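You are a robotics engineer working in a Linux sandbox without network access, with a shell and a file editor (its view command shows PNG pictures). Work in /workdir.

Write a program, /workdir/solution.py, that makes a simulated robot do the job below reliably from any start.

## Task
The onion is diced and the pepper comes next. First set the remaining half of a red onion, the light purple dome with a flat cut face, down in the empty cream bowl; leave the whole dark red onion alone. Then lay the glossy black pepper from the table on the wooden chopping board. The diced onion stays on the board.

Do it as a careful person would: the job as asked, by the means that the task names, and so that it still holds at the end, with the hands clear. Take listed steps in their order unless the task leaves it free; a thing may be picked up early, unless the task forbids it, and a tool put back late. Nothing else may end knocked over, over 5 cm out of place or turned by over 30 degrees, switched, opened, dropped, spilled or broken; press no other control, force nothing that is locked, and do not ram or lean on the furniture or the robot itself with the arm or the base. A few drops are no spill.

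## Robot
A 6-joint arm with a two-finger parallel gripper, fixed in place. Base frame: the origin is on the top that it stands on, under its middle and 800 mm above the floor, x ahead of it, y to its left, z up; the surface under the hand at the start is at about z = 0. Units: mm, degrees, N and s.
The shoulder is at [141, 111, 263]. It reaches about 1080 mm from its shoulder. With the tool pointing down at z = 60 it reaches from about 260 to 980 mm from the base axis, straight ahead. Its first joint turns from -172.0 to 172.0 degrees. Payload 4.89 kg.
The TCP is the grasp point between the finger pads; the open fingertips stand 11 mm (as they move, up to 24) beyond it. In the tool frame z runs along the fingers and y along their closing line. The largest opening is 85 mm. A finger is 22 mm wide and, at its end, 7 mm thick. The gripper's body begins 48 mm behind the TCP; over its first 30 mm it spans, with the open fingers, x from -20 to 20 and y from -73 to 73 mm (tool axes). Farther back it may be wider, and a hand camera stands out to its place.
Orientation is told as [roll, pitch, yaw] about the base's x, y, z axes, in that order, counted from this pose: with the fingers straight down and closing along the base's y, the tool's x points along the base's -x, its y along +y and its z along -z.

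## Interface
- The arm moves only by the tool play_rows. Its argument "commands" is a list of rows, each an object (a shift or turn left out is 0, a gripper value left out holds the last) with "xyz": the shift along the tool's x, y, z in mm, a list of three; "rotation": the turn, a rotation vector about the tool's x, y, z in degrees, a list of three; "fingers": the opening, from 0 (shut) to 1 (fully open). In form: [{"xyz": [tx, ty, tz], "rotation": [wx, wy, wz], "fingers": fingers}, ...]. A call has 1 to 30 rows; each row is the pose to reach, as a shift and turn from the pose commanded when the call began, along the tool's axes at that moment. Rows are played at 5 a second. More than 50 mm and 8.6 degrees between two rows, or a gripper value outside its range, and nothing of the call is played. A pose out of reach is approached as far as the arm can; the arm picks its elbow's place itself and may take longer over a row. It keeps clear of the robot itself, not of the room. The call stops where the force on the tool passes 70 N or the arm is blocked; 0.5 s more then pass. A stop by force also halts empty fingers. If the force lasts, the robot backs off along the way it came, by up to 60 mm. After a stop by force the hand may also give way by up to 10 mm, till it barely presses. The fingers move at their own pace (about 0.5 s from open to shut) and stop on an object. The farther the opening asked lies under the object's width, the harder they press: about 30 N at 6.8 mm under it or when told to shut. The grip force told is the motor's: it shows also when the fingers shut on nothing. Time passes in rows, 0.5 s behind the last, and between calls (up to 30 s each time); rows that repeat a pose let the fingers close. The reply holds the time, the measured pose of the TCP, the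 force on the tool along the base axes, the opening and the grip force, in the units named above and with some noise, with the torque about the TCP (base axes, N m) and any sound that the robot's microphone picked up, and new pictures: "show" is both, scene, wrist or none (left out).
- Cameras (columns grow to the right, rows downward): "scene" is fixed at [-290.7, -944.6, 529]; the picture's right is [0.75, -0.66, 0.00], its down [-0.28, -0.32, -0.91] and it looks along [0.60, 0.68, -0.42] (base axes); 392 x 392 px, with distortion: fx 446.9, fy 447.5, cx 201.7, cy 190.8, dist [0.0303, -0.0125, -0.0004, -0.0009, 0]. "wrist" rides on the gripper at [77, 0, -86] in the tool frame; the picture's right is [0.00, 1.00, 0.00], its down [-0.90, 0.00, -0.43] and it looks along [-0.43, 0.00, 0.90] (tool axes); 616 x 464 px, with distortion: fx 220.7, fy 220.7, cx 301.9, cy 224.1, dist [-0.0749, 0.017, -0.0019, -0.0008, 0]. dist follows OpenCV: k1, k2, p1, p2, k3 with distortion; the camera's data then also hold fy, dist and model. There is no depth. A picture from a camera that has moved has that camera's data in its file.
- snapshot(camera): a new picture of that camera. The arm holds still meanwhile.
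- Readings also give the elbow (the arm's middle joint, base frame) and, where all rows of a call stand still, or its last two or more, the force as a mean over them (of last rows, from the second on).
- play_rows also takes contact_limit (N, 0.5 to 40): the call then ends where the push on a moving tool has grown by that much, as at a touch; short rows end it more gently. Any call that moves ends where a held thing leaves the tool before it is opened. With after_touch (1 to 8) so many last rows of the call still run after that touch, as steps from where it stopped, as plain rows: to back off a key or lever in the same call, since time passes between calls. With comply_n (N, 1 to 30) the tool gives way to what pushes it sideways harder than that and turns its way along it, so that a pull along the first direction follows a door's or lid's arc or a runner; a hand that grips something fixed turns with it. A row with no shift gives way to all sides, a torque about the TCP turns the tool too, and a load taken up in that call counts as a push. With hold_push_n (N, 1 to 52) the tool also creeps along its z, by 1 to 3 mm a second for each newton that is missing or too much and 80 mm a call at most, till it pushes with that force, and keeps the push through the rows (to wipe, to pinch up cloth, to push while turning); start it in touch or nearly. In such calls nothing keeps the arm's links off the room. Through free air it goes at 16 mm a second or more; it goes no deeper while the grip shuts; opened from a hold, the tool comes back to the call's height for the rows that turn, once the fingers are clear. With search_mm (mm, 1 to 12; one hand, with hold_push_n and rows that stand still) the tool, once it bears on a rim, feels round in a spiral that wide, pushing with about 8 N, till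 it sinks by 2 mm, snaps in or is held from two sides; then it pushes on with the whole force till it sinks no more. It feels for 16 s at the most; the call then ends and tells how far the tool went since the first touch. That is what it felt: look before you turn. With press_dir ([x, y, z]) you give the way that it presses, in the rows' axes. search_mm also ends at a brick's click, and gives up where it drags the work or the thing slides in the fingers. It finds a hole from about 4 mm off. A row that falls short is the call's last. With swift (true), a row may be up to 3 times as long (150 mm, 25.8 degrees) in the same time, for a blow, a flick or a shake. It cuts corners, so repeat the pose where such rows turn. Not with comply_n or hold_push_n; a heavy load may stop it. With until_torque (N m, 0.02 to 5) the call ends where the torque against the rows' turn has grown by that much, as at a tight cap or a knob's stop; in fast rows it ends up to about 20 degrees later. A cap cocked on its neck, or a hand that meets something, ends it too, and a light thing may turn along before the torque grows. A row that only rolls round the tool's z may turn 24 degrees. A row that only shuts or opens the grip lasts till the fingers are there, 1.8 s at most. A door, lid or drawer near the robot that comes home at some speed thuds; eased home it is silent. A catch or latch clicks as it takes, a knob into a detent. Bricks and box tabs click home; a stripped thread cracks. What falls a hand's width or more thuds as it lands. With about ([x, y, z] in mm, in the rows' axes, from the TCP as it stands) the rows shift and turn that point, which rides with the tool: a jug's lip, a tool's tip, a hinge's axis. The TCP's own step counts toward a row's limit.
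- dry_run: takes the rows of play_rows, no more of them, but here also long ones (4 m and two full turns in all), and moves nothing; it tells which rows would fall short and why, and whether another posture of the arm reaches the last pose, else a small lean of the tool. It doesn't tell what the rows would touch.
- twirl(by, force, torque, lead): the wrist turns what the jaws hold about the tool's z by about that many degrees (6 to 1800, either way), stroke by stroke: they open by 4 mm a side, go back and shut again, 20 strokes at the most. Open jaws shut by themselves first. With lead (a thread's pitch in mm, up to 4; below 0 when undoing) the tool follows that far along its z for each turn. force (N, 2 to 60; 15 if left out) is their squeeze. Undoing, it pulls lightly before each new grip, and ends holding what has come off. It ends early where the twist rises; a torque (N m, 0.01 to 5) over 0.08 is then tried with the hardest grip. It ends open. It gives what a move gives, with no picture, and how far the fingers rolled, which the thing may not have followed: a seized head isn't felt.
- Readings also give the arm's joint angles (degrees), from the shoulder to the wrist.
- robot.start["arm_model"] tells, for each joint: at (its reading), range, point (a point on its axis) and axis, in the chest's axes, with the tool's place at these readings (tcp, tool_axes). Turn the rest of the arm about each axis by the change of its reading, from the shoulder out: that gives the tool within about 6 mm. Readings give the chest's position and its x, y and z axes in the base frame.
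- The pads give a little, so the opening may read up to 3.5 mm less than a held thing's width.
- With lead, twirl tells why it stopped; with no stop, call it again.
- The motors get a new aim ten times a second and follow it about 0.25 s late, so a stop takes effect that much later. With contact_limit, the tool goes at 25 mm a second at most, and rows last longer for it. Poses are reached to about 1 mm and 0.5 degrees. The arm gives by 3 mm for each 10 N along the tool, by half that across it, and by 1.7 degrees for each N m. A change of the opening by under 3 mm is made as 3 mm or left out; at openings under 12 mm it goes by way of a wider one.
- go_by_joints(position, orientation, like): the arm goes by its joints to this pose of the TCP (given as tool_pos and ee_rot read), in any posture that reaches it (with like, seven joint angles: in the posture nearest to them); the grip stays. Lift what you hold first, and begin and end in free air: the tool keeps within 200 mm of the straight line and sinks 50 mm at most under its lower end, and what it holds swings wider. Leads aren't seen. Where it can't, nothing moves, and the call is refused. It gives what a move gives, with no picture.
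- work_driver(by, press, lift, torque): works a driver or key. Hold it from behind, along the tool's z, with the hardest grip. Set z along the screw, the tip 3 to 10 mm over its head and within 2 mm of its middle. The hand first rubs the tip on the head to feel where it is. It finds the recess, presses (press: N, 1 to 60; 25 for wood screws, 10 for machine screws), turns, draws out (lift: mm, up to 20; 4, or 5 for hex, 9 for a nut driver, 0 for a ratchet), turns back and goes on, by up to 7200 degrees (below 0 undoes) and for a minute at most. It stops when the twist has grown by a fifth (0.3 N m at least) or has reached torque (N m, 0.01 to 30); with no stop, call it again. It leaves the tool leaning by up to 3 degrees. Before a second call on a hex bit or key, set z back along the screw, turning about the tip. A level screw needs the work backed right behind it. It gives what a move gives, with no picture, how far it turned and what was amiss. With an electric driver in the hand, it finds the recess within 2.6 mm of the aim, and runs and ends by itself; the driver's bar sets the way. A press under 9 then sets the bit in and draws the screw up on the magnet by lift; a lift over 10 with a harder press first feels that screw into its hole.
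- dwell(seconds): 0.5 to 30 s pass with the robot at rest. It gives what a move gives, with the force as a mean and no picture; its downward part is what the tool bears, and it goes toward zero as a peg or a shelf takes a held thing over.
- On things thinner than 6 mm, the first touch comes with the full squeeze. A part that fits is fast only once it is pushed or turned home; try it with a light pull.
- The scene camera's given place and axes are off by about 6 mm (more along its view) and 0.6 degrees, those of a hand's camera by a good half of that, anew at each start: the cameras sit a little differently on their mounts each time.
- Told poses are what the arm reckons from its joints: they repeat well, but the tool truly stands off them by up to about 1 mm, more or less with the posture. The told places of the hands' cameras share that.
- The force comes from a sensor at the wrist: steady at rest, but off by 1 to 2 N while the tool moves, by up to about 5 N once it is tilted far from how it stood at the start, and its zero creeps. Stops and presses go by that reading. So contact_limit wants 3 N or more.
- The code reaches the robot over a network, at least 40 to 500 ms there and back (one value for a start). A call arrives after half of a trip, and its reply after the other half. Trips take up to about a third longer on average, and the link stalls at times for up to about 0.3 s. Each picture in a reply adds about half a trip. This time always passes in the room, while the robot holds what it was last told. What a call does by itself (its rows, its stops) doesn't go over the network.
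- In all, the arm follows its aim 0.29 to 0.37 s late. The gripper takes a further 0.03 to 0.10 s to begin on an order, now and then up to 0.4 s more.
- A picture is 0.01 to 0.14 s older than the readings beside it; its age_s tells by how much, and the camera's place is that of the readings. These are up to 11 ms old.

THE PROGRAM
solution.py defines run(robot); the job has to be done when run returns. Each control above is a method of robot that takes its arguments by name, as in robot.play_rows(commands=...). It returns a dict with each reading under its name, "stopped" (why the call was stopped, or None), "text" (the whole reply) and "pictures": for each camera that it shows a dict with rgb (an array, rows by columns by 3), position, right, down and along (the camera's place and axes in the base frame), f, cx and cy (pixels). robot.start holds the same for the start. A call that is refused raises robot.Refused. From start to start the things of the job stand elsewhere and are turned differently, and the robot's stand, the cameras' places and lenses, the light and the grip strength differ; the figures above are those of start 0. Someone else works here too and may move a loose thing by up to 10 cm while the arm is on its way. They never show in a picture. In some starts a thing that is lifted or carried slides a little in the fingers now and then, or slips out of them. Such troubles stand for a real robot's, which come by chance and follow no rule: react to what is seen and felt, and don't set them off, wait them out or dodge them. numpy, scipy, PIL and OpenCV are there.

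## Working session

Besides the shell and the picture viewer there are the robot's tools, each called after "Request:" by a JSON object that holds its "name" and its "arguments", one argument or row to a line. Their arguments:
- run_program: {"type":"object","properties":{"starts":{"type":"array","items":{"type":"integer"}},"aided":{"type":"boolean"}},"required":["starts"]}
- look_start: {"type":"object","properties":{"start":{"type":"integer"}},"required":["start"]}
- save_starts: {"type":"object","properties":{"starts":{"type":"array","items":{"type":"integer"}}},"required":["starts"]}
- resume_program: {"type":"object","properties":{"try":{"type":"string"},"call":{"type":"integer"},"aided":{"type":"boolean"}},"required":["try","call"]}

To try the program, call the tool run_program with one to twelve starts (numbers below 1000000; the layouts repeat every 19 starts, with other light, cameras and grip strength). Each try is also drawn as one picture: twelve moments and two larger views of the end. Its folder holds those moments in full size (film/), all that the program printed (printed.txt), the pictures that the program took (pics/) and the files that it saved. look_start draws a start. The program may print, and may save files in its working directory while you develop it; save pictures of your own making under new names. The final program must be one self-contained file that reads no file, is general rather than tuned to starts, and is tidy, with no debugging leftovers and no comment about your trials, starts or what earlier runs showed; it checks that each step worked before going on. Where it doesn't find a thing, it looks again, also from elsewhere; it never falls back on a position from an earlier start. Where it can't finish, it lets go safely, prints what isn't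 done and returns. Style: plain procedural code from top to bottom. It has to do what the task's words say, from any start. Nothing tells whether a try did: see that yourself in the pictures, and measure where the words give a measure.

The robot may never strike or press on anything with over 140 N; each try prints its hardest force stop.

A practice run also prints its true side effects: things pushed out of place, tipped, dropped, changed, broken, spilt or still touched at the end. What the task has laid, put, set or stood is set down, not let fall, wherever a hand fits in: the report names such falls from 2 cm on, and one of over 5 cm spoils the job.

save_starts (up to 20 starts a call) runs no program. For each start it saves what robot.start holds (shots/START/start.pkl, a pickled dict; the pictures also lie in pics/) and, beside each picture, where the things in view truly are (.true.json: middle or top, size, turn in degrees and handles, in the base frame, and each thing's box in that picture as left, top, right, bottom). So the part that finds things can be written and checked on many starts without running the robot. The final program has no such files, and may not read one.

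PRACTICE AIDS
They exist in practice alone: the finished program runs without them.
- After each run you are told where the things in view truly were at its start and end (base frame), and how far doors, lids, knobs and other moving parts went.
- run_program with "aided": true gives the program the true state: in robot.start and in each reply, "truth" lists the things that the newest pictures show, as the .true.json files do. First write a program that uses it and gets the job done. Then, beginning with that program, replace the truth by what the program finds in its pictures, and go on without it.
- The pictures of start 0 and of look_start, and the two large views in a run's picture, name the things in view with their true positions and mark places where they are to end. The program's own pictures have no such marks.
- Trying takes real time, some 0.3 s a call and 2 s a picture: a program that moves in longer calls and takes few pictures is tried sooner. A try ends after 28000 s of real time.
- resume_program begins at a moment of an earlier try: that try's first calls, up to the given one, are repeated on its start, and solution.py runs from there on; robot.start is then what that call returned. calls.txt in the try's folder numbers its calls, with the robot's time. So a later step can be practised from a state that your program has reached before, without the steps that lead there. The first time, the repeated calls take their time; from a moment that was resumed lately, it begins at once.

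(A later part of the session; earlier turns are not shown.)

View /workdir/dev/a.png

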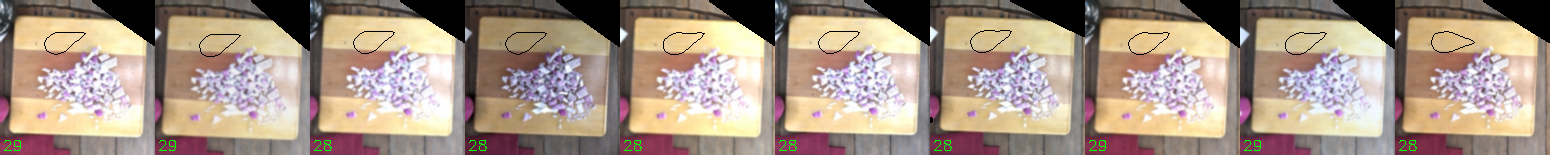

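```bash
cd /workdir; ls; ls runs; cat dev/mk.sh; cat dev/p1_see.py
```

```text
__pycache__
dev
pics
runs
shots
solution.py
start0
002_start6
003_start6
004_start19
004_start20
004_start21
004_start22
004_start23
004_start24
004_start26
004_start27
004_start28
004_start29
005_start20
006_start20
cd /workdir; if [ "$1" = final ]; then cat dev/p1_see.py dev/p2_act.py > solution.py; else cat dev/p1_see.py dev/p2_act.py dev/p3_dbg.py > solution.py; fi; python3 -m py_compile solution.py
"""Set the onion half down in the cream bowl, then lay the pepper on the chopping board.

Things are found with the wrist camera: each picture is flattened to a map of a level plane,
and the thing's outline is matched in that map. Lengths are in mm and angles in degrees.
"""
import cv2
import numpy as np
from scipy.optimize import least_squares
from scipy.spatial.transform import Rotation

# The robot.
TOOL_DOWN = np.diag([-1.0, 1.0, -1.0])
CAMERA = np.array([77.0, 0.0, -86.0])
FULL_OPENING = 85.0
MAX_REACH = 1150.0
MAX_TWIST = 155.0  # of the hand's yaw away from the arm's direction

# How it works.
TRAVEL_HEIGHT, CARRY_HEIGHT = 230.0, 135.0
WIDE_VIEW, CLOSE_VIEW = 460.0, 280.0  # the camera's distance from the table
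GRIP_FORCE = 18.0  # holds the vegetables without bruising them
TOUCH_FORCE = 4.0
ATTEMPTS = 8

# The things.
ONION_RADII, ONION_HEIGHT = np.array([43.0, 40.5]), 41.0
ONION_CUT = 36.0  # from the dome's axis to its trimmed end
BOWL_RADIUS, BOWL_HEIGHT = 75.0, 68.0
BOARD_HALF, BOARD_HEIGHT = np.array([155.0, 174.0]), 18.0
PEPPER_MIDDLE = 26.0  # height of its widest outline
PEPPER_SIDE = np.array([[-38, 0], [-35, 12], [-27, 21], [-15, 26], [0, 28], [13, 25],
                        [26, 19], [39, 14], [52, 10], [64, 6], [74, 0]], float)
PEPPER_OUTLINE = np.vstack([PEPPER_SIDE[::-1], PEPPER_SIDE[1:-1] * [1, -1]])

STATE = {}


class Setback(Exception):
    """A step did not go as meant; it is tried again from a fresh look."""


# ---------------------------------------------------------------- geometry

def wrap(angle, period=360.0):
    return (angle + period / 2) % period - period / 2


def unit(angle):
    return np.stack([np.cos(np.radians(angle)), np.sin(np.radians(angle))], axis=-1)


def azimuth(point):
    return np.degrees(np.arctan2(point[1], point[0]))


def turned(points, angle):
    return np.asarray(points) @ np.array([unit(angle), unit(angle + 90)])


def distance(a, b):
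    return float(np.hypot(a[0] - b[0], a[1] - b[1]))


def circle(radius, count):
    return radius * unit(np.arange(count) * 360.0 / count)


def rectangle(half, per_side):
    corners = np.array([[1, -1], [1, 1], [-1, 1], [-1, -1], [1, -1]]) * half
    parts = (np.arange(per_side)[:, None] + 0.5) / per_side
    return np.vstack([a + (b - a) * parts for a, b in zip(corners, corners[1:])])


# ---------------------------------------------------------------- pictures

def sample(picture, xy, z):
    """The colours at these points of the plane at height z; NaN where they are out of view."""
    rays = np.dstack([xy, np.full(xy.shape[:2], z)]) - picture["position"]
    depth = np.maximum(rays @ picture["along"], 1.0)
    x, y = rays @ picture["right"] / depth, rays @ picture["down"] / depth
    k1, k2, p1, p2, k3 = picture.get("dist", np.zeros(5))
    r2 = x * x + y * y
    gain = 1 + r2 * (k1 + r2 * (k2 + r2 * k3))
    u = picture["cx"] + picture["f"] * (x * gain + 2 * p1 * x * y + p2 * (r2 + 2 * x * x))
    v = picture["cy"] + picture.get("fy", picture["f"]) * (y * gain + p1 * (r2 + 2 * y * y) + 2 * p2 * x * y)
    rows, columns = picture["rgb"].shape[:2]
    seen = (r2 < 3) & (u >= 0) & (u <= columns - 1) & (v >= 0) & (v <= rows - 1)
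    if picture["holding"]:
        seen &= (y < 0.11) & ((np.abs(x) > 0.33) | (y < {"onion": -0.18, "pepper": -0.6}[picture["holding"]]))
    else:
        seen &= (y < 0.11) | ((np.abs(x) < 0.3) & (y < 0.56)) | ((np.abs(x) > 0.7) & (y < 0.32))
    u, v = (np.where(seen, w, 0).astype(np.float32) for w in (u, v))
    rgb = cv2.remap(picture["rgb"].astype(np.float32), u, v, cv2.INTER_LINEAR) + 4
    rgb[~seen] = np.nan
    return rgb


def top_view(picture, centre, half, step, z):
    """A square map of the plane at height z. Its rows run along x and its columns along y."""
    ticks = np.arange(-half, half + step / 2, step)
    xy = np.dstack(np.meshgrid(centre[0] + ticks, centre[1] + ticks, indexing="ij"))
    rgb = cv2.GaussianBlur(sample(picture, xy, z), (3, 3), 0.7)
    red, green, blue = np.log(rgb).transpose(2, 0, 1)
    return {"xy": xy, "step": step, "rgb": rgb, "seen": np.isfinite(green),
            "light": green - float(np.log(np.median(picture["rgb"][:int(picture["cy"]), :, 1]) + 4)),
            "redness": red - green, "blueness": blue - green}


def disc(view, radius):
    size = 2 * int(round(radius / view["step"])) + 1
    return cv2.getStructuringElement(cv2.MORPH_ELLIPSE, (size, size))


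def local_mean(view, values, radius):
    """The mean over a disc round each cell, of the cells that are seen."""
    kernel = disc(view, radius).astype(np.float32)
    total = cv2.filter2D(np.where(view["seen"], values, 0).astype(np.float32), -1, kernel)
    return total / np.maximum(cv2.filter2D(view["seen"].astype(np.float32), -1, kernel), 1)


def shifted(values, offset, border):
    """A map that holds in each cell the value that lies offset (rows, columns) away from it."""
    matrix = np.array([[1.0, 0.0, -offset[1]], [0.0, 1.0, -offset[0]]])
    return cv2.warpAffine(values, matrix, values.shape[::-1], borderValue=border)


def match_outline(view, signal, outline, angles, gap, allowed, marks=()):
    """The pose of an anticlockwise outline across which the signal falls most consistently.

    A fall of 1 or more over twice the gap counts in full. "fit" is the mean fall along the part
    of the outline that is in view, and "share" is the size of that part. Each mark is a map and a
    point of the outline's frame; the map's value at that point is added to the fit.
    """
    step, size = view["step"], signal.shape[0]
    pad = int(np.hypot(*outline.T).max() / step) + 2
    signal = signal.astype(np.float32)
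    falls = [np.clip(shifted(signal, -way, np.nan) - shifted(signal, way, np.nan), -1, 1)
             for way in circle(gap / step, 16)]
    falls = [np.pad(fall, pad, constant_values=np.nan) for fall in falls]
    counted = np.nan_to_num(falls)
    tangents = np.roll(outline, -1, axis=0) - np.roll(outline, 1, axis=0)
    normals = azimuth(tangents.T) - 90
    allowed = allowed & (np.hypot(*view["xy"].transpose(2, 0, 1)) < MAX_REACH)
    best = {"score": 0.0, "fit": 0.0, "share": 0.0}
    for angle in angles if allowed.any() else ():
        cells = np.round(turned(outline, angle) / step).astype(int) + pad
        ways = np.round((normals + angle) / 22.5).astype(int) % 16
        total = sum(counted[k, i:i + size, j:j + size] for k, (i, j) in zip(ways, cells))
        bonus = np.zeros_like(signal)
        for mark, point in marks:
            bonus += shifted(mark, turned(point, angle) / step, 0.0)
        total = (cv2.GaussianBlur(total / len(outline), (0, 0), 0.7) + bonus) * allowed
        row, column = np.unravel_index(total.argmax(), total.shape)
        if total[row, column] > best["score"]:
            along = np.array([falls[k][i + row, j + column] for k, (i, j) in zip(ways, cells)])
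            best = {"score": float(total[row, column]), "xy": view["xy"][row, column], "angle": angle,
                    "fit": float(np.nanmean(along) + bonus[row, column]), "share": float(np.isfinite(along).mean())}
    return best


def accept(match, fit, share):
    return match if match["fit"] >= fit and match["share"] >= share else None


def cell_size(half):
    return float(np.clip(half / 120, 1.5, 3.0))


# ---------------------------------------------------------------- finding the things

def see_onion(picture, centre, half):
    """A round, solid patch of light purple; the whole onion is darker and redder."""
    view = top_view(picture, centre, half, cell_size(half), 30.0)
    purple = (view["blueness"] > 0.15) & (view["redness"] > 0.09)
    redness, blueness = (local_mean(view, view[name], 26) for name in ("redness", "blueness"))
    allowed = (local_mean(view, purple, 26) > 0.7) & (blueness > 0.2) & (blueness > 0.93 * redness)
    signal = np.minimum(view["blueness"], view["redness"] + 0.1) / 0.15
    return accept(match_outline(view, signal, circle(41, 32), [0], 9, allowed), 0.5, 0.5)


def see_bowl(picture, centre, half):
    """A bright, pale rim of the bowl's size."""
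    view = top_view(picture, centre, half, cell_size(half), BOWL_HEIGHT)
    pale = (np.abs(view["redness"]) < 0.15) & (np.abs(view["blueness"] + 0.08) < 0.2) & (view["light"] > -0.3)
    signal = (view["light"] + np.minimum(view["blueness"], 0)) / 0.25
    rim = circle(BOWL_RADIUS + 1, 48)
    return accept(match_outline(view, signal, rim, [0], 4, local_mean(view, pale, 70) > 0.35), 0.7, 0.35)


def match_board(picture, centre, radius, angles):
    """A rectangle that is yellower and brighter than what lies round it."""
    view = top_view(picture, centre, radius + 250, 4.0, BOARD_HEIGHT)
    signal = (view["light"] + view["redness"] - 2 * view["blueness"]) / 0.35
    near = np.linalg.norm(view["xy"] - centre, axis=2) <= radius
    return match_outline(view, signal, rectangle(BOARD_HALF, 10), angles, 8, near)


def see_board(picture, centre, half):
    return accept(match_board(picture, centre, half, range(0, 180, 2)), 0.8, 0.6)


def see_pepper(picture, centre, half, floor=0.0):
    """A dark, colourless drop shape with highlights and a green stem. Its angle points to its tip."""
    view = top_view(picture, centre, half, cell_size(half), floor + PEPPER_MIDDLE)
    light, redness, blueness = (np.nan_to_num(view[name]) for name in ("light", "redness", "blueness"))
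    matt = cv2.morphologyEx(light, cv2.MORPH_OPEN, disc(view, 5))
    gloss = np.clip((light - matt - 0.2) / 0.4, 0, 1) * view["seen"]
    green = (np.minimum(-redness, -blueness) * np.exp(np.minimum(light + 0.3, 0)) - 0.05) / 0.12
    stem = np.clip(green, 0, 1) * (local_mean(view, green > 0.5, 45) < 0.08)
    marks = [(0.2 * cv2.dilate(gloss, disc(view, 16)), [0, 0]), (0.4 * cv2.dilate(stem, disc(view, 20)), [-52, 0])]
    dark = np.where(view["seen"], -matt - 3 * redness, np.nan)
    black = (np.abs(local_mean(view, redness, 18) + 0.08) < 0.16) & (local_mean(view, matt, 18) < 0.1)
    black &= np.abs(local_mean(view, blueness, 18) - 0.05) < 0.22
    angles = range(0, 360, 6 if half < 250 else 12)
    return accept(match_outline(view, dark / 0.6, PEPPER_OUTLINE, angles, 7, black, marks), 1.0, 0.7)


def onion_outline(camera, pose, centre, z, ways):
    """How far from centre the half onion's outline lies along each way, seen on the plane at z."""
    slopes = np.radians(np.arange(0, 60, 4))
    rings = np.cos(slopes)[:, None, None] * circle(1.0, 72) * ONION_RADII
    rings[..., 1] = np.minimum(rings[..., 1], ONION_CUT)
    heights = pose[2] + ONION_HEIGHT * np.sin(slopes)
    scale = ((camera[2] - z) / (camera[2] - heights))[:, None, None]
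    points = camera[:2] + (turned(rings, pose[3]) + pose[:2] - camera[:2]) * scale - centre
    normals = circle(1.0, 120)
    support = (points.reshape(-1, 2) @ normals.T).max(axis=0)
    return (support / np.maximum(ways @ normals.T, 1e-3)).min(axis=1)


def measure_onion(picture, centre, angles=range(0, 360, 10)):
    """Fits the trimmed dome to its outline. A hand with a yaw of "angle" takes it by its narrow way."""
    rough = see_onion(picture, centre, 160)
    if rough is None:
        raise Setback("the onion half is not where it was")
    z, radii, ways, centre = 30.0, np.arange(22, 66, 0.5), circle(1.0, 72), rough["xy"]
    logs = np.log(sample(picture, centre + ways[:, None] * radii[:, None], z))
    purple = np.minimum(np.nan_to_num(logs[..., 2] - logs[..., 1], nan=1.0), 0.3)
    falls = -np.gradient(cv2.GaussianBlur(purple, (0, 0), sigmaX=2.0, sigmaY=0.3), axis=1)
    clear = falls.max(axis=1) > 0.02
    ways, edges = ways[clear], radii[falls.argmax(axis=1)[clear]]
    if len(edges) < 30:
        raise Setback("the onion half's outline is not clear")

    def misfit(place, angle):
        return onion_outline(picture["position"], np.append(place, angle), centre, z, ways) - edges

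    fits = [least_squares(misfit, [*centre, 12.0], args=(angle,), loss="cauchy", f_scale=0.8, max_nfev=12)
            for angle in angles]
    fit, angle = min(zip(fits, angles), key=lambda pair: pair[0].cost)
    if (np.abs(fit.fun) < 2).sum() < 25:
        raise Setback("the onion half's outline does not fit")
    return {"xy": fit.x[:2] - 1.5 * unit(angle + 90), "floor": float(np.clip(fit.x[2], 0, 40)), "angle": angle}


def on_board(board, points):
    """How far inside the board's edge the points lie."""
    return (BOARD_HALF - np.abs(turned(points - board["xy"], -board["angle"]))).min(axis=-1)


def free_spots(picture, board):
    """For each way the pepper may point: the place with most room from the dice and the edge."""
    view = top_view(picture, board["xy"], 240, 2.0, BOARD_HEIGHT + 4)
    light, blueness = np.nan_to_num(view["light"]), np.nan_to_num(view["blueness"])
    mottled = cv2.morphologyEx(blueness, cv2.MORPH_TOPHAT, disc(view, 20)) > 0.12
    to_edge = on_board(board, view["xy"]).astype(np.float32)
    dice = (mottled & (blueness > -0.03) & (light > -0.1) | ~view["seen"]) & (to_edge > 8)
    to_dice = view["step"] * cv2.distanceTransform((~dice).astype(np.uint8), cv2.DIST_L2, 5)
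    body = np.vstack([PEPPER_OUTLINE, [[-62, -10], [-62, 10]]])
    jaws = rectangle(np.array([12.0, 44.0]), 8)
    spots = []
    for angle in range(0, 360, 10):
        under_body, under_jaws = np.zeros((2, 81, 81), np.uint8)
        for kernel, outline in ((under_body, body), (under_jaws, jaws)):
            cells = np.round(turned(outline, angle)[:, ::-1] / view["step"]).astype(np.int32) + 40
            cv2.fillConvexPoly(kernel, cv2.convexHull(cells), 1)
        room = np.minimum(cv2.erode(to_edge - 10, under_body), cv2.erode(to_dice, under_body | under_jaws))
        room += 0.01 * to_dice
        cell = np.unravel_index(room.argmax(), room.shape)
        spots.append({"xy": view["xy"][cell], "angle": angle, "room": float(room[cell])})
    return spots
```

```bash
cd /workdir; cat dev/p2_act.py; cat dev/p3_dbg.py
```

```text
# ---------------------------------------------------------------- moving

def tool_place():
    return np.array(STATE["reading"]["tool_pos"], float)


def tool_axes():
    return Rotation.from_euler("xyz", STATE["reading"]["ee_rot"], degrees=True).as_matrix() @ TOOL_DOWN


def axes_for(direction, twist, lean):
    """The tool's axes when it is twisted about itself and its fingers lean out along a direction."""
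    return Rotation.from_euler("zyz", [twist, -lean, direction], degrees=True).as_matrix() @ TOOL_DOWN


def tool_polar():
    """The tool's radius, direction and height from the base, and its twist and lean."""
    place = tool_place()
    local = Rotation.from_euler("z", -azimuth(place), degrees=True).as_matrix() @ tool_axes() @ TOOL_DOWN
    twist, lean = azimuth([local[1, 1], local[1, 0]]), azimuth([local[2, 2], -local[0, 2]])
    return np.array([np.hypot(*place[:2]), azimuth(place), place[2], twist, lean])


def tool_yaw():
    return tool_polar()[[1, 3]].sum()


def in_reach(point, lean):
    """Whether upper arm and forearm span the way to the wrist without being stretched straight."""
    cos, sin = unit(lean)
    out = np.sqrt(max(distance(point, (60, 0)) ** 2 - 138 ** 2, 0)) - 242 * sin - 100 * cos
    return np.hypot(out, point[2] + 242 * cos - 100 * sin - 263) < 803


def lean_for(point):
    return next((lean for lean in range(45) if in_reach(point, lean)), 45)


def fingertip(opening):
    """How far the fingertips stand beyond the TCP; they swing forward as they close."""
    return np.sqrt(57 ** 2 - (opening / 2 - 5.5) ** 2) - 32.4


def play(robot, rows, **options):
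    """Plays rows and tells whether all of them ran. Notices the loss of a held thing."""
    reading = STATE["reading"] = robot.play_rows(commands=rows, **options)
    if STATE["holding"] and (reading["grasp_force"] < 2.5 or "left the tool" in (reading["stopped"] or "")):
        thing, STATE["holding"] = STATE["holding"], None
        STATE["lost_at"] = tool_place()[:2]
        raise Setback(f"the {thing} slipped out of the fingers")
    return reading["stopped"] is None


def glide(robot, point, yaw, lean, step, **options):
    """Moves on an arc round the base and tells whether it got there."""
    twist = np.clip(wrap(yaw - azimuth(point)), -MAX_TWIST, MAX_TWIST)
    goal = np.array([np.hypot(*point[:2]), azimuth(point), point[2], twist, lean])
    while True:
        start, place, axes = tool_polar(), tool_place(), tool_axes()
        change = goal - start
        length = np.linalg.norm([change[0], change[2], max(start[0], goal[0]) * np.radians(change[1])])
        turn = np.hypot(change[1] + change[3], abs(change[4]) + np.radians(abs(change[1])) * max(start[4], lean))
        count = int(np.ceil(max(1, length / step, turn / 7.5)))
        rows = []
        for k in range(1, min(count, 22) + 1):
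            radius, direction, z, twist_k, lean_k = start + change * k / count
            rotation = Rotation.from_matrix(axes.T @ axes_for(direction, twist_k, lean_k))
            rows.append({"xyz": (axes.T @ (np.append(radius * unit(direction), z) - place)).tolist(),
                         "rotation": rotation.as_rotvec(degrees=True).tolist()})
        if not play(robot, rows + rows[-1:], **options):
            return False
        if count <= 22:
            return True


def move(robot, point, yaw, lean=None, step=40.0):
    point = np.array(point, float)
    if not glide(robot, point, yaw, lean_for(point) if lean is None else lean, step):
        raise Setback(f"the arm {STATE['reading']['stopped']}")


def rise(robot, height):
    """Draws the hand back along its fingers, up to this height at least."""
    place, along = tool_place(), tool_axes()[:, 2]
    if place[2] < height - 5:
        point = place + along * (height - place[2]) / along[2]
        move(robot, point, tool_yaw(), max(tool_polar()[4], lean_for(point)), 25.0)


def travel(robot, point, yaw, lean):
    """Goes to a point; a long way is taken above the things on the table."""
    if distance(point, tool_place()) > 170:
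        height = CARRY_HEIGHT if STATE["holding"] else TRAVEL_HEIGHT
        rise(robot, height)
        if point[2] < height - 5:
            move(robot, [point[0], point[1], height], yaw)
    move(robot, point, yaw, lean)


def feel_down(robot, point, yaw, lean):
    """Goes slowly to a point and tells whether it touched first. A touch counts once it repeats."""
    for _ in range(5):
        before = tool_place()[2]
        if glide(robot, np.array(point, float), yaw, lean, 10.0, contact_limit=TOUCH_FORCE):
            return False
        if before - tool_place()[2] < 2:
            break
    return True


def set_opening(robot, opening):
    STATE["asked"] = min(opening, FULL_OPENING)
    play(robot, [{"fingers": STATE["asked"] / FULL_OPENING}] * 2)


def squeeze(robot, narrowest):
    """Closes by small steps till the grip is firm but gentle; tells whether it is so, on a wide thing."""
    while STATE["reading"]["opening"] > narrowest:
        force, opening = STATE["reading"]["grasp_force"], STATE["reading"]["opening"]
        if force > GRIP_FORCE - 4 or opening - STATE["asked"] > 6.8:
            return True
        set_opening(robot, STATE["asked"] - np.clip((GRIP_FORCE - force) / 2.6, 3.1, 5.0))
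    return False


def let_go(robot, margin):
    STATE["holding"] = None
    set_opening(robot, STATE["reading"]["opening"] + margin)
    rise(robot, CARRY_HEIGHT)
    set_opening(robot, FULL_OPENING)


# ---------------------------------------------------------------- looking

def look(robot):
    picture = dict(robot.snapshot(camera="wrist")["pictures"]["wrist"], holding=STATE["holding"])
    picture["position"] = np.array(picture["position"]) - tool_axes()[:, :2] @ STATE["camera_error"]
    return picture


def look_at(robot, xy, away, yaw=None, ahead=0.0):
    """Takes a picture from this far above a place, which lies a little ahead of the camera if asked."""
    yaw = azimuth(xy) if yaw is None else yaw
    for lean in range(45):
        axes = axes_for(azimuth(xy), yaw - azimuth(xy), lean)
        point = np.append(xy, 0.0) - axes @ (CAMERA + [-ahead, 0.0, away])
        if in_reach(point, lean):
            break
    travel(robot, point, yaw, lean)
    return look(robot)


def find(robot, see, near, close=CLOSE_VIEW):
    """Looks near a place, then all over the table, and confirms what it sees from right above it."""
    stations = [500 * unit(a) for a in range(-100, 101, 50)] + [820 * unit(a) for a in range(-80, 61, 35)]
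    stations.sort(key=lambda station: distance(station, near))
    for station in [near] + stations:
        station = station * np.clip(np.hypot(*station), 450, 950) / np.hypot(*station)
        found = see(look_at(robot, station, WIDE_VIEW, ahead=50), station, 450)
        if found:
            found = see(look_at(robot, found["xy"], close, ahead=0.1 * close), found["xy"], 180)
        if found:
            return found
    return None


# ---------------------------------------------------------------- picking up

def take(robot, thing, widths):
    """Closes on the thing between the fingers, lifts it and checks that it came along."""
    set_opening(robot, min(widths[1], FULL_OPENING - 4))
    if not squeeze(robot, widths[0]):
        raise Setback(f"the fingers did not get a good hold of the {thing}")
    STATE["holding"], STATE["taken_at"] = thing, (tool_place(), tool_yaw(), tool_polar()[4])
    rise(robot, CARRY_HEIGHT)
    squeeze(robot, widths[0] - 6)


def study_onion(robot, xy):
    """Measures the onion half from above. Views with the hand turned round show the camera's own error."""
    onion = measure_onion(look_at(robot, xy, 220), xy)
    twist = wrap(onion["angle"] - azimuth(xy), 180)
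    yaw = azimuth(xy) + twist
    first = measure_onion(look_at(robot, onion["xy"], onion["floor"] + 200, yaw), onion["xy"])
    if STATE["camera_error"].any():
        return first
    near_axes, other_yaw = tool_axes()[:2, :2], azimuth(xy) + np.clip(wrap(twist + 180), -140, 140)
    other = measure_onion(look_at(robot, first["xy"], first["floor"] + 200, other_yaw), first["xy"], [first["angle"]])
    other_axes = tool_axes()[:2, :2]
    onion = measure_onion(look_at(robot, first["xy"], first["floor"] + 200, yaw), first["xy"], [first["angle"]])
    if distance(onion["xy"], first["xy"]) > 3:
        raise Setback("the onion half has been moved")
    STATE["camera_error"] = np.linalg.solve(near_axes - other_axes, onion["xy"] - other["xy"])
    onion["xy"] = onion["xy"] - near_axes @ STATE["camera_error"]
    return onion


def pick_onion(robot, xy):
    """Takes the dome low down by its narrow way, with the fingertips just clear of what it lies on."""
    onion = study_onion(robot, xy)
    yaw = azimuth(onion["xy"]) + wrap(onion["angle"] - azimuth(onion["xy"]), 180)
    grasp = np.append(onion["xy"], onion["floor"] + 15)
    lean = lean_for(grasp)
    along = axes_for(azimuth(grasp), 0, lean)[:, 2]
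    move(robot, grasp - 62 * along, yaw, lean)
    if distance(measure_onion(look(robot), onion["xy"], [onion["angle"]])["xy"], onion["xy"]) > 5:
        raise Setback("the onion half has been moved")
    feel_down(robot, grasp + 25 * along, yaw, lean)
    if tool_place()[2] > grasp[2] + 16:
        raise Setback("a finger met something beside the onion half")
    move(robot, tool_place() - (fingertip(70) - fingertip(FULL_OPENING)) * along, yaw, lean)
    take(robot, "onion", (63, 78))


def pick_pepper(robot, pepper, board, turn):
    """Takes the pepper across its thick end; returns the angle from the hand's yaw to its tip."""
    floor = BOARD_HEIGHT if on_board(board, pepper["xy"]) > 0 else 0.0
    yaw = azimuth(pepper["xy"]) + wrap(pepper["angle"] - azimuth(pepper["xy"]), 180) + turn
    pepper = see_pepper(look_at(robot, pepper["xy"], CLOSE_VIEW, yaw), pepper["xy"], 160, floor)
    if pepper is None:
        raise Setback("the pepper is not where it was")
    yaw += wrap(pepper["angle"] - yaw, 180)
    grasp = np.append(pepper["xy"], floor + 28)
    lean = lean_for(grasp)
    along = axes_for(azimuth(grasp), 0, lean)[:, 2]
    move(robot, grasp - 130 * along, yaw, lean)
    if glide(robot, grasp - 70 * along, yaw, lean, 10.0, contact_limit=2 * TOUCH_FORCE):
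        again = see_pepper(look(robot), pepper["xy"], 160, floor)
        if again is None or distance(again["xy"], pepper["xy"]) > 14:
            raise Setback("the pepper has been moved")
    if feel_down(robot, grasp, yaw, lean):
        if tool_place()[2] > grasp[2] + 22:
            STATE["blocked"] += 1
            raise Setback("the hand met something beside the pepper")
        move(robot, tool_place() - 9 * along, yaw, lean)
    take(robot, "pepper", (44, 70))
    return pepper["angle"] - tool_yaw()


# ---------------------------------------------------------------- setting down

def set_in_bowl(robot, bowl):
    """Follows the bowl with the camera on the way down and opens once the onion rests in it."""
    heights = [CARRY_HEIGHT + 25, 118.0]
    for _ in range(ATTEMPTS):
        yaw = azimuth(bowl["xy"])
        point = np.append(bowl["xy"], heights[0])
        travel(robot, point, yaw, lean_for(point))
        squeeze(robot, 58)
        seen = see_bowl(look(robot), bowl["xy"], 220) or find(robot, see_bowl, bowl["xy"], 330)
        if seen is None:
            break
        steady = distance(seen["xy"], point) < 12
        bowl.update(seen)
        if steady and len(heights) > 1:
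            heights.pop(0)
        elif steady:
            lean = lean_for(np.append(bowl["xy"], 60))
            move(robot, np.append(bowl["xy"], 108), yaw)
            feel_down(robot, np.append(bowl["xy"], 15), yaw, lean)
            if tool_place()[2] < 58 + 0.4 * lean:
                let_go(robot, 9)
                return
            rise(robot, CARRY_HEIGHT)
        else:
            heights = [CARRY_HEIGHT + 25, 118.0]
    raise Setback("the onion half could not be set into the bowl")


def lay_on_board(robot, board, spots, tip):
    """Lays the held pepper on the roomiest spot that the wrist can turn to."""
    spots = [spot for spot in spots if abs(wrap(spot["angle"] - tip - azimuth(spot["xy"]))) < MAX_TWIST - 10]
    twist = tool_polar()[3]
    spot = max(spots, key=lambda s: s["room"] - 0.015 * abs(wrap(s["angle"] - tip - azimuth(s["xy"])) - twist))
    xy, yaw = spot["xy"], spot["angle"] - tip
    move(robot, np.append(xy, CARRY_HEIGHT), yaw)
    squeeze(robot, 40)
    if match_board(look(robot), board["xy"], 12, [board["angle"]])["fit"] < 0.5:
        moved = find(robot, see_board, board["xy"], WIDE_VIEW)
        if moved is None:
            raise Setback("the board is not where it was")
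        turn = wrap(moved["angle"] - board["angle"], 180)
        xy, yaw = moved["xy"] + turned(xy - board["xy"], turn), yaw + turn
        move(robot, np.append(xy, CARRY_HEIGHT), yaw)
    lean = lean_for(np.append(xy, 60))
    move(robot, np.append(xy, BOARD_HEIGHT + 80), yaw)
    if not feel_down(robot, np.append(xy, BOARD_HEIGHT + 10), yaw, lean):
        raise Setback("the pepper did not come to rest on the board")
    let_go(robot, 18)
    return xy


def recover(robot):
    """Puts a thing that is still held back where it was taken, and draws the open hand away."""
    try:
        if STATE["holding"]:
            place, yaw, lean = STATE["taken_at"]
            rise(robot, CARRY_HEIGHT)
            move(robot, np.append(place[:2], CARRY_HEIGHT), yaw)
            feel_down(robot, place - [0, 0, 15], yaw, lean)
            let_go(robot, 12)
    except (Setback, robot.Refused) as reason:
        print(f"While putting it back: {reason}.")
    if not STATE["holding"]:
        if STATE["asked"] < FULL_OPENING:
            set_opening(robot, STATE["reading"]["opening"] + 15)
        play(robot, [{"xyz": [0.0, 0.0, -20.0 * k]} for k in range(1, 2 + int(max(0, 120 - tool_place()[2]) / 20))])
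        set_opening(robot, FULL_OPENING)


# ---------------------------------------------------------------- the job

def onion_into_bowl(robot):
    near, bowl, set_down = tool_place()[:2], None, False
    for attempts_left in range(ATTEMPTS, -1, -1):
        try:
            bowl = bowl or find(robot, see_bowl, 1.5 * near)
            onion = bowl and find(robot, see_onion, STATE.pop("lost_at", near))
            if not onion:
                return False
            near = onion["xy"]
            if distance(near, bowl["xy"]) < 50 and (set_down or attempts_left < 3):
                return True
            if attempts_left:
                set_down = False
                pick_onion(robot, near)
                set_in_bowl(robot, bowl)
                near, set_down = bowl["xy"], True
        except (Setback, robot.Refused) as reason:
            print(f"Looking again: {reason}.")
            recover(robot)
    return False


def pepper_onto_board(robot, near):
    board_near, set_down = near, False
    for attempts_left in range(ATTEMPTS, -1, -1):
        try:
            board = find(robot, see_board, board_near, WIDE_VIEW)
            if not board:
                return False
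            board_near = board["xy"]
            spots = free_spots(look(robot), board)
            pepper = find(robot, see_pepper, STATE.pop("lost_at", near))
            if not pepper:
                return False
            near = pepper["xy"]
            body = near + turned(PEPPER_OUTLINE, pepper["angle"])
            if on_board(board, body).min() > 0 and (set_down or attempts_left < 3):
                return True
            if attempts_left:
                set_down = False
                tip = pick_pepper(robot, pepper, board, 180 * (STATE["blocked"] % 2))
                near, set_down = lay_on_board(robot, board, spots, tip), True
        except (Setback, robot.Refused) as reason:
            print(f"Looking again: {reason}.")
            recover(robot)
    return False


def run(robot):
    STATE.clear()
    STATE.update(reading=robot.start, holding=None, asked=FULL_OPENING, camera_error=np.zeros(2), blocked=0)
    if not onion_into_bowl(robot):
        print("Not done: the onion half is not in the bowl, and the pepper is not on the board.")
    elif not pepper_onto_board(robot, STATE["taken_at"][0][:2]):
        print("Not done: the pepper is not on the board.")
    else:
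        print("Done: the onion half is in the bowl and the pepper lies on the board.")
    recover(robot)


# ---- development tracing
import pickle as _pk
_LOG = []; _T = open("trace.txt", "w")
def _f(v):
    if isinstance(v, dict): return "{" + " ".join(f"{k}={_f(x)}" for k, x in v.items() if k not in ("score",)) + "}" if "rgb" not in v else f"pic{v.get('n')}"
    if isinstance(v, (list, tuple, np.ndarray, range)): return "[" + " ".join(_f(x) for x in list(v)[:4]) + "]"
    if isinstance(v, (float, np.floating)): return f"{v:.2f}" if abs(v) < 3 else f"{v:.1f}"
    if callable(v): return getattr(v, "__name__", "")
    return str(v) if isinstance(v, (int, str, bool, np.integer, type(None))) else ""
def _trace(name):
    fn = globals()[name]
    def w(*a, **k):
        try: out = fn(*a, **k)
        except Exception as e:
            print(name, _f([x for x in a if x is not _R]), "RAISED", e, file=_T, flush=True); raise
        r = STATE["reading"]
        if name == "look":
            out["n"] = len(_LOG); _LOG.append(dict(pic=out, pose=(tool_place(), tool_axes()), opening=r["opening"], clock=r["clock"])); return out
        tail = f'| t{r["clock"]:.0f} {_f(r["tool_pos"])} w{r["opening"]} g{r["grasp_force"]} F{_f(r["contact_force"])}' if a[0] is _R else ""
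        print(name, _f([x for x in a if x is not _R]), "->", _f(out if name != "free_spots" else max(out, key=lambda s: s["room"])), tail, file=_T, flush=True)
        return out
    w.__name__ = name
    globals()[name] = w
for _n in "look see_onion see_bowl see_pepper match_board measure_onion free_spots study_onion feel_down squeeze let_go recover take".split(): _trace(_n)
_run = run
def run(robot):
    global _R
    _R = robot
    try: _run(robot)
    finally:
        print("camera_error", STATE["camera_error"], file=_T, flush=True); _pk.dump(_LOG, open("log2.pkl", "wb"))
```

```bash
cd /workdir; sh dev/mk.sh
```

```text
(no output)
```

Request:
{"name": "run_program", "arguments": {
  "starts": [19,20]
}}

```text
start 19: the program ran to its end; ended at 132 s after 89 calls; force stops 0; side effects: none; picture: runs/007_start19/film.png
truly, at the start (base frame, mm): onion half middle [348.0, -399.0, 38.0], turned 131.0 degrees; cereal bowl middle [828.0, -223.0, 34.0], turned -8.0 degrees; poblano pepper middle [131.0, -572.0, 25.0], turned 3.0 degrees; chopping board top [409.0, -356.0, 18.0], turned -180.0 degrees; onion piece middle [490.0, -347.0, 34.0], turned 179.0 degrees; onion piece middle [480.0, -360.0, 31.0], turned 180.0 degrees; onion piece middle [449.0, -341.0, 34.0], turned 175.0 degrees; onion piece middle [439.0, -380.0, 34.0], turned -177.0 degrees; onion piece middle [460.0, -381.0, 31.0], turned -180.0 degrees; onion piece middle [463.0, -354.0, 31.0], turned 155.0 degrees; onion piece middle [454.0, -327.0, 33.0], turned -179.0 degrees; onion piece middle [429.0, -330.0, 36.0], turned 177.0 degrees; onion piece middle [418.0, -330.0, 38.0], turned -179.0 degrees; onion piece middle [439.0, -357.0, 32.0], turned -178.0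 degrees; onion piece middle [475.0, -329.0, 30.0], turned 178.0 degrees; onion piece middle [458.0, -313.0, 33.0], turned -179.0 degrees
truly, at the end (base frame, mm): onion half middle [830.0, -218.0, 38.0], turned -113.0 degrees; cereal bowl middle [828.0, -221.0, 34.0], turned -8.0 degrees; poblano pepper middle [320.0, -401.0, 43.0], turned -54.0 degrees; chopping board top [409.0, -356.0, 18.0], turned 180.0 degrees; onion piece middle [403.0, -421.0, 28.0], turned 179.0 degrees; onion piece middle [394.0, -437.0, 21.0], turned -180.0 degrees; onion piece middle [419.0, -423.0, 29.0], turned 178.0 degrees; onion piece middle [403.0, -397.0, 29.0], turned 179.0 degrees; onion piece middle [414.0, -401.0, 31.0], turned 157.0 degrees; onion piece middle [403.0, -402.0, 27.0], turned 179.0 degrees; onion piece middle [396.0, -416.0, 21.0], turned 178.0 degrees; onion piece middle [410.0, -429.0, 22.0], turned 180.0 degrees; onion piece middle [417.0, -411.0, 27.0], turned 178.0 degrees; onion piece middle [411.0, -441.0, 21.0], turned 180.0 degrees; onion piece middle [408.0, -384.0, 31.0], turned -180.0 degrees; onion piece middle [399.0, -411.0, 21.0], turned 178.0 degrees
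truly, parts that move: kitchen scale tare button slides from 0 (shut) to 2 (open) mm: -0 at the start, -0 to -0 on the way, -0 at the end
Done: the onion half is in the bowl and the pepper lies on the board.

start 20: the program ran to its end; ended at 120 s after 87 calls; force stops 0; side effects: none; picture: runs/007_start20/film.png
truly, at the start (base frame, mm): onion half middle [398.0, -350.0, 38.0], turned 131.0 degrees; cereal bowl middle [943.0, -186.0, 34.0], turned -60.0 degrees; poblano pepper middle [298.0, -491.0, 26.0], turned -179.0 degrees; chopping board top [459.0, -306.0, 18.0], turned 180.0 degrees; onion piece middle [467.0, -229.0, 33.0], turned 179.0 degrees; onion piece middle [474.0, -259.0, 36.0], turned 178.0 degrees; onion piece middle [487.0, -231.0, 30.0], turned -179.0 degrees; onion piece middle [499.0, -253.0, 33.0], turned -171.0 degrees; onion piece middle [463.0, -215.0, 30.0], turned -177.0 degrees; onion piece middle [516.0, -248.0, 33.0], turned -175.0 degrees; onion piece middle [475.0, -221.0, 29.0], turned -179.0 degrees; onion piece middle [456.0, -261.0, 36.0], turned 178.0 degrees; onion piece middle [473.0, -237.0, 30.0], turned -171.0 degrees; onion piece middle [457.0, -236.0, 32.0], turned -172.0 degrees; onion piece middle [487.0, -248.0, 31.0], turned 167.0 degrees; onion piece middle [468.0, -280.0, 38.0], turned -179.0 degrees
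truly, at the end (base frame, mm): onion half middle [944.0, -182.0, 38.0], turned -118.0 degrees; cereal bowl middle [943.0, -186.0, 34.0], turned -60.0 degrees; poblano pepper middle [376.0, -368.0, 43.0], turned 126.0 degrees; chopping board top [459.0, -306.0, 18.0], turned -180.0 degrees; onion piece middle [452.0, -371.0, 28.0], turned 177.0 degrees; onion piece middle [443.0, -387.0, 21.0], turned -180.0 degrees; onion piece middle [468.0, -373.0, 29.0], turned 178.0 degrees; onion piece middle [453.0, -347.0, 29.0], turned -180.0 degrees; onion piece middle [447.0, -367.0, 21.0], turned -180.0 degrees; onion piece middle [464.0, -351.0, 31.0], turned 156.0 degrees; onion piece middle [452.0, -352.0, 27.0], turned 180.0 degrees; onion piece middle [460.0, -380.0, 22.0], turned -180.0 degrees; onion piece middle [461.0, -392.0, 21.0], turned -180.0 degrees; onion piece middle [467.0, -403.0, 21.0], turned -180.0 degrees; onion piece middle [449.0, -362.0, 21.0], turned 179.0 degrees; onion piece middle [467.0, -361.0, 27.0], turned 178.0 degrees
truly, parts that move: kitchen scale tare button slides from 0 (shut) to 2 (open) mm: -0 at the start, -0 to -0 on the way, -0 at the end
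Done: the onion half is in the bowl and the pepper lies on the board.
```

```bash
cd /workdir; cat runs/007_start19/trace.txt; ls runs/007_start19
```

```text
see_bowl [pic0 [735.5 -545.5] 450] -> None 
see_bowl [pic1 [579.8 -579.8] 450] -> None 
see_bowl [pic2 [807.5 -142.4] 450] -> {xy=[828.5 -223.4] angle=0 fit=0.96 share=1.00} 
see_bowl [pic3 [828.5 -223.4] 180] -> {xy=[828.5 -218.9] angle=0 fit=0.81 share=1.00} 
see_onion [pic4 [490.3 -363.7] 450] -> {xy=[355.3 -393.7] angle=0 fit=0.95 share=1.00} 
see_onion [pic5 [355.3 -393.7] 180] -> {xy=[349.3 -390.7] angle=0 fit=0.95 share=1.00} 
see_onion [pic6 [349.3 -390.7] 160] -> {xy=[349.8 -390.2] angle=0 fit=0.96 share=1.00} 
measure_onion [pic6 [349.3 -390.7]] -> {xy=[348.4 -396.7] floor=32.4 angle=50} 
see_onion [pic7 [348.4 -396.7] 160] -> {xy=[351.9 -390.2] angle=0 fit=0.94 share=1.00} 
measure_onion [pic7 [348.4 -396.7]] -> {xy=[350.3 -397.6] floor=31.4 angle=50} 
see_onion [pic8 [350.3 -397.6] 160] -> {xy=[349.3 -392.6] angle=0 fit=0.92 share=1.00} 
measure_onion [pic8 [350.3 -397.6] [50]] -> {xy=[347.8 -399.0] floor=33.0 angle=50} 
see_onion [pic9 [350.3 -397.6] 160] -> {xy=[352.3 -389.6] angle=0 fit=0.94 share=1.00} 
measure_onion [pic9 [350.3 -397.6] [50]] -> {xy=[350.3 -397.5] floor=32.3 angle=50} 
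study_onion [[349.3 -390.7]] -> {xy=[349.0 -398.3] floor=32.3 angle=50} | t38 [300.9 -456.0 145.5] w85.1 g0.1 F[-0.10 0.30 -0.30]
see_onion [pic10 [349.0 -398.3] 160] -> {xy=[343.5 -397.8] angle=0 fit=0.98 share=1.00} 
measure_onion [pic10 [349.0 -398.3] [50]] -> {xy=[349.9 -396.6] floor=31.5 angle=50} 
feel_down [[349.0 -398.3 22.3] -130.0 0] -> True | t45 [349.5 -398.6 29.1] w85.1 g0.6 F[0.10 -0.20 0.50]
squeeze [63] -> True | t50 [349.7 -398.4 34.7] w74.5 g14.8 F[0.00 -0.10 2.30]
squeeze [57] -> True | t52 [349.5 -398.1 134.1] w74.5 g14.7 F[-0.50 -0.10 -1.90]
take [onion [63 78]] -> None | t52 [349.5 -398.1 134.1] w74.5 g14.7 F[-0.50 -0.10 -1.90]
squeeze [58] -> True | t56 [829.3 -220.1 158.1] w74.5 g14.3 F[0.10 -0.40 -1.70]
see_bowl [pic11 [828.5 -218.9] 220] -> {xy=[828.5 -218.9] angle=0 fit=0.82 share=0.56} 
squeeze [58] -> True | t58 [828.5 -219.7 117.6] w73.9 g14.8 F[-0.40 -0.20 -0.70]
see_bowl [pic12 [828.5 -218.9] 220] -> {xy=[828.5 -217.1] angle=0 fit=0.74 share=0.52} 
feel_down [[828.5 -217.1 15.0] -14.8 0] -> True | t64 [828.8 -216.7 37.3] w73.9 g14.3 F[-0.30 -0.20 -1.00]
let_go [9] -> None | t68 [828.7 -216.6 134.4] w83.7 g0.1 F[-0.10 -0.20 -0.90]
see_onion [pic13 [828.5 -217.1] 450] -> {xy=[828.5 -223.1] angle=0 fit=0.87 share=1.00} 
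see_onion [pic14 [828.5 -223.1] 180] -> {xy=[827.0 -223.1] angle=0 fit=0.87 share=1.00} 
match_board [pic15 [349.7 -398.4] 450 [0 2 4 6]] -> {xy=[413.7 -358.4] angle=178 fit=1.00 share=1.00} 
match_board [pic16 [413.7 -358.4] 180 [0 2 4 6]] -> {xy=[411.7 -356.4] angle=178 fit=1.00 share=0.95} 
free_spots [pic17 {xy=[411.7 -356.4] angle=178 fit=1.00 share=0.95}] -> {xy=[323.7 -404.4] angle=110 room=28.7} 
see_pepper [pic18 [349.7 -398.4] 450] -> {xy=[133.7 -575.4] angle=156 fit=1.10 share=1.00} 
see_pepper [pic19 [133.7 -575.4] 180] -> {xy=[136.7 -567.9] angle=168 fit=1.44 share=1.00} 
see_pepper [pic20 [136.7 -567.9] 160 0.00] -> {xy=[137.2 -567.4] angle=168 fit=1.43 share=1.00} 
see_pepper [pic21 [137.2 -567.4] 160 0.00] -> {xy=[146.7 -568.4] angle=174 fit=1.45 share=1.00} 
feel_down [[137.2 -567.4 28.0] -12.0 0] -> False | t99 [136.8 -567.8 27.9] w83.7 g0.1 F[-0.20 0.80 0.30]
squeeze [44] -> True | t107 [136.7 -568.2 29.0] w56.3 g22.6 F[0.20 1.20 3.5]
squeeze [38] -> True | t109 [136.9 -567.4 133.8] w56.0 g21.9 F[0.00 -0.20 -1.40]
take [pepper [44 70]] -> None | t109 [136.9 -567.4 133.8] w56.0 g21.9 F[0.00 -0.20 -1.40]
squeeze [40] -> True | t111 [323.2 -404.0 134.5] w56.0 g22.0 F[0.20 -0.60 -0.50]
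match_board [pic22 [411.7 -356.4] 12 [178]] -> {xy=[413.7 -366.4] angle=178 fit=1.00 share=0.12} 
feel_down [[323.7 -404.4 28.0] -70.3 0] -> True | t117 [323.8 -404.3 46.9] w56.0 g21.7 F[0.60 -0.20 0.50]
let_go [18] -> None | t121 [324.4 -404.0 135.0] w85.1 g0.1 F[0.00 0.30 0.10]
match_board [pic23 [411.7 -356.4] 450 [0 2 4 6]] -> {xy=[411.7 -356.4] angle=178 fit=1.00 share=0.95} 
match_board [pic24 [411.7 -356.4] 180 [0 2 4 6]] -> {xy=[409.7 -354.4] angle=178 fit=1.00 share=0.95} 
free_spots [pic25 {xy=[409.7 -354.4] angle=178 fit=1.00 share=0.95}] -> {xy=[341.7 -470.4] angle=340 room=18.1} 
see_pepper [pic26 [323.7 -404.4] 450] -> {xy=[329.7 -413.4] angle=120 fit=1.44 share=1.00} 
see_pepper [pic27 [329.7 -413.4] 180] -> {xy=[328.2 -410.4] angle=120 fit=1.35 share=1.00} 
recover [] -> None | t132 [360.0 -451.5 213.5] w85.1 g0.1 F[-0.20 -0.20 -1.30]
camera_error [1.37763824 0.49159979]
calls.txt
film
film.png
log2.pkl
pics
printed.txt
solution.py
trace.txt
```

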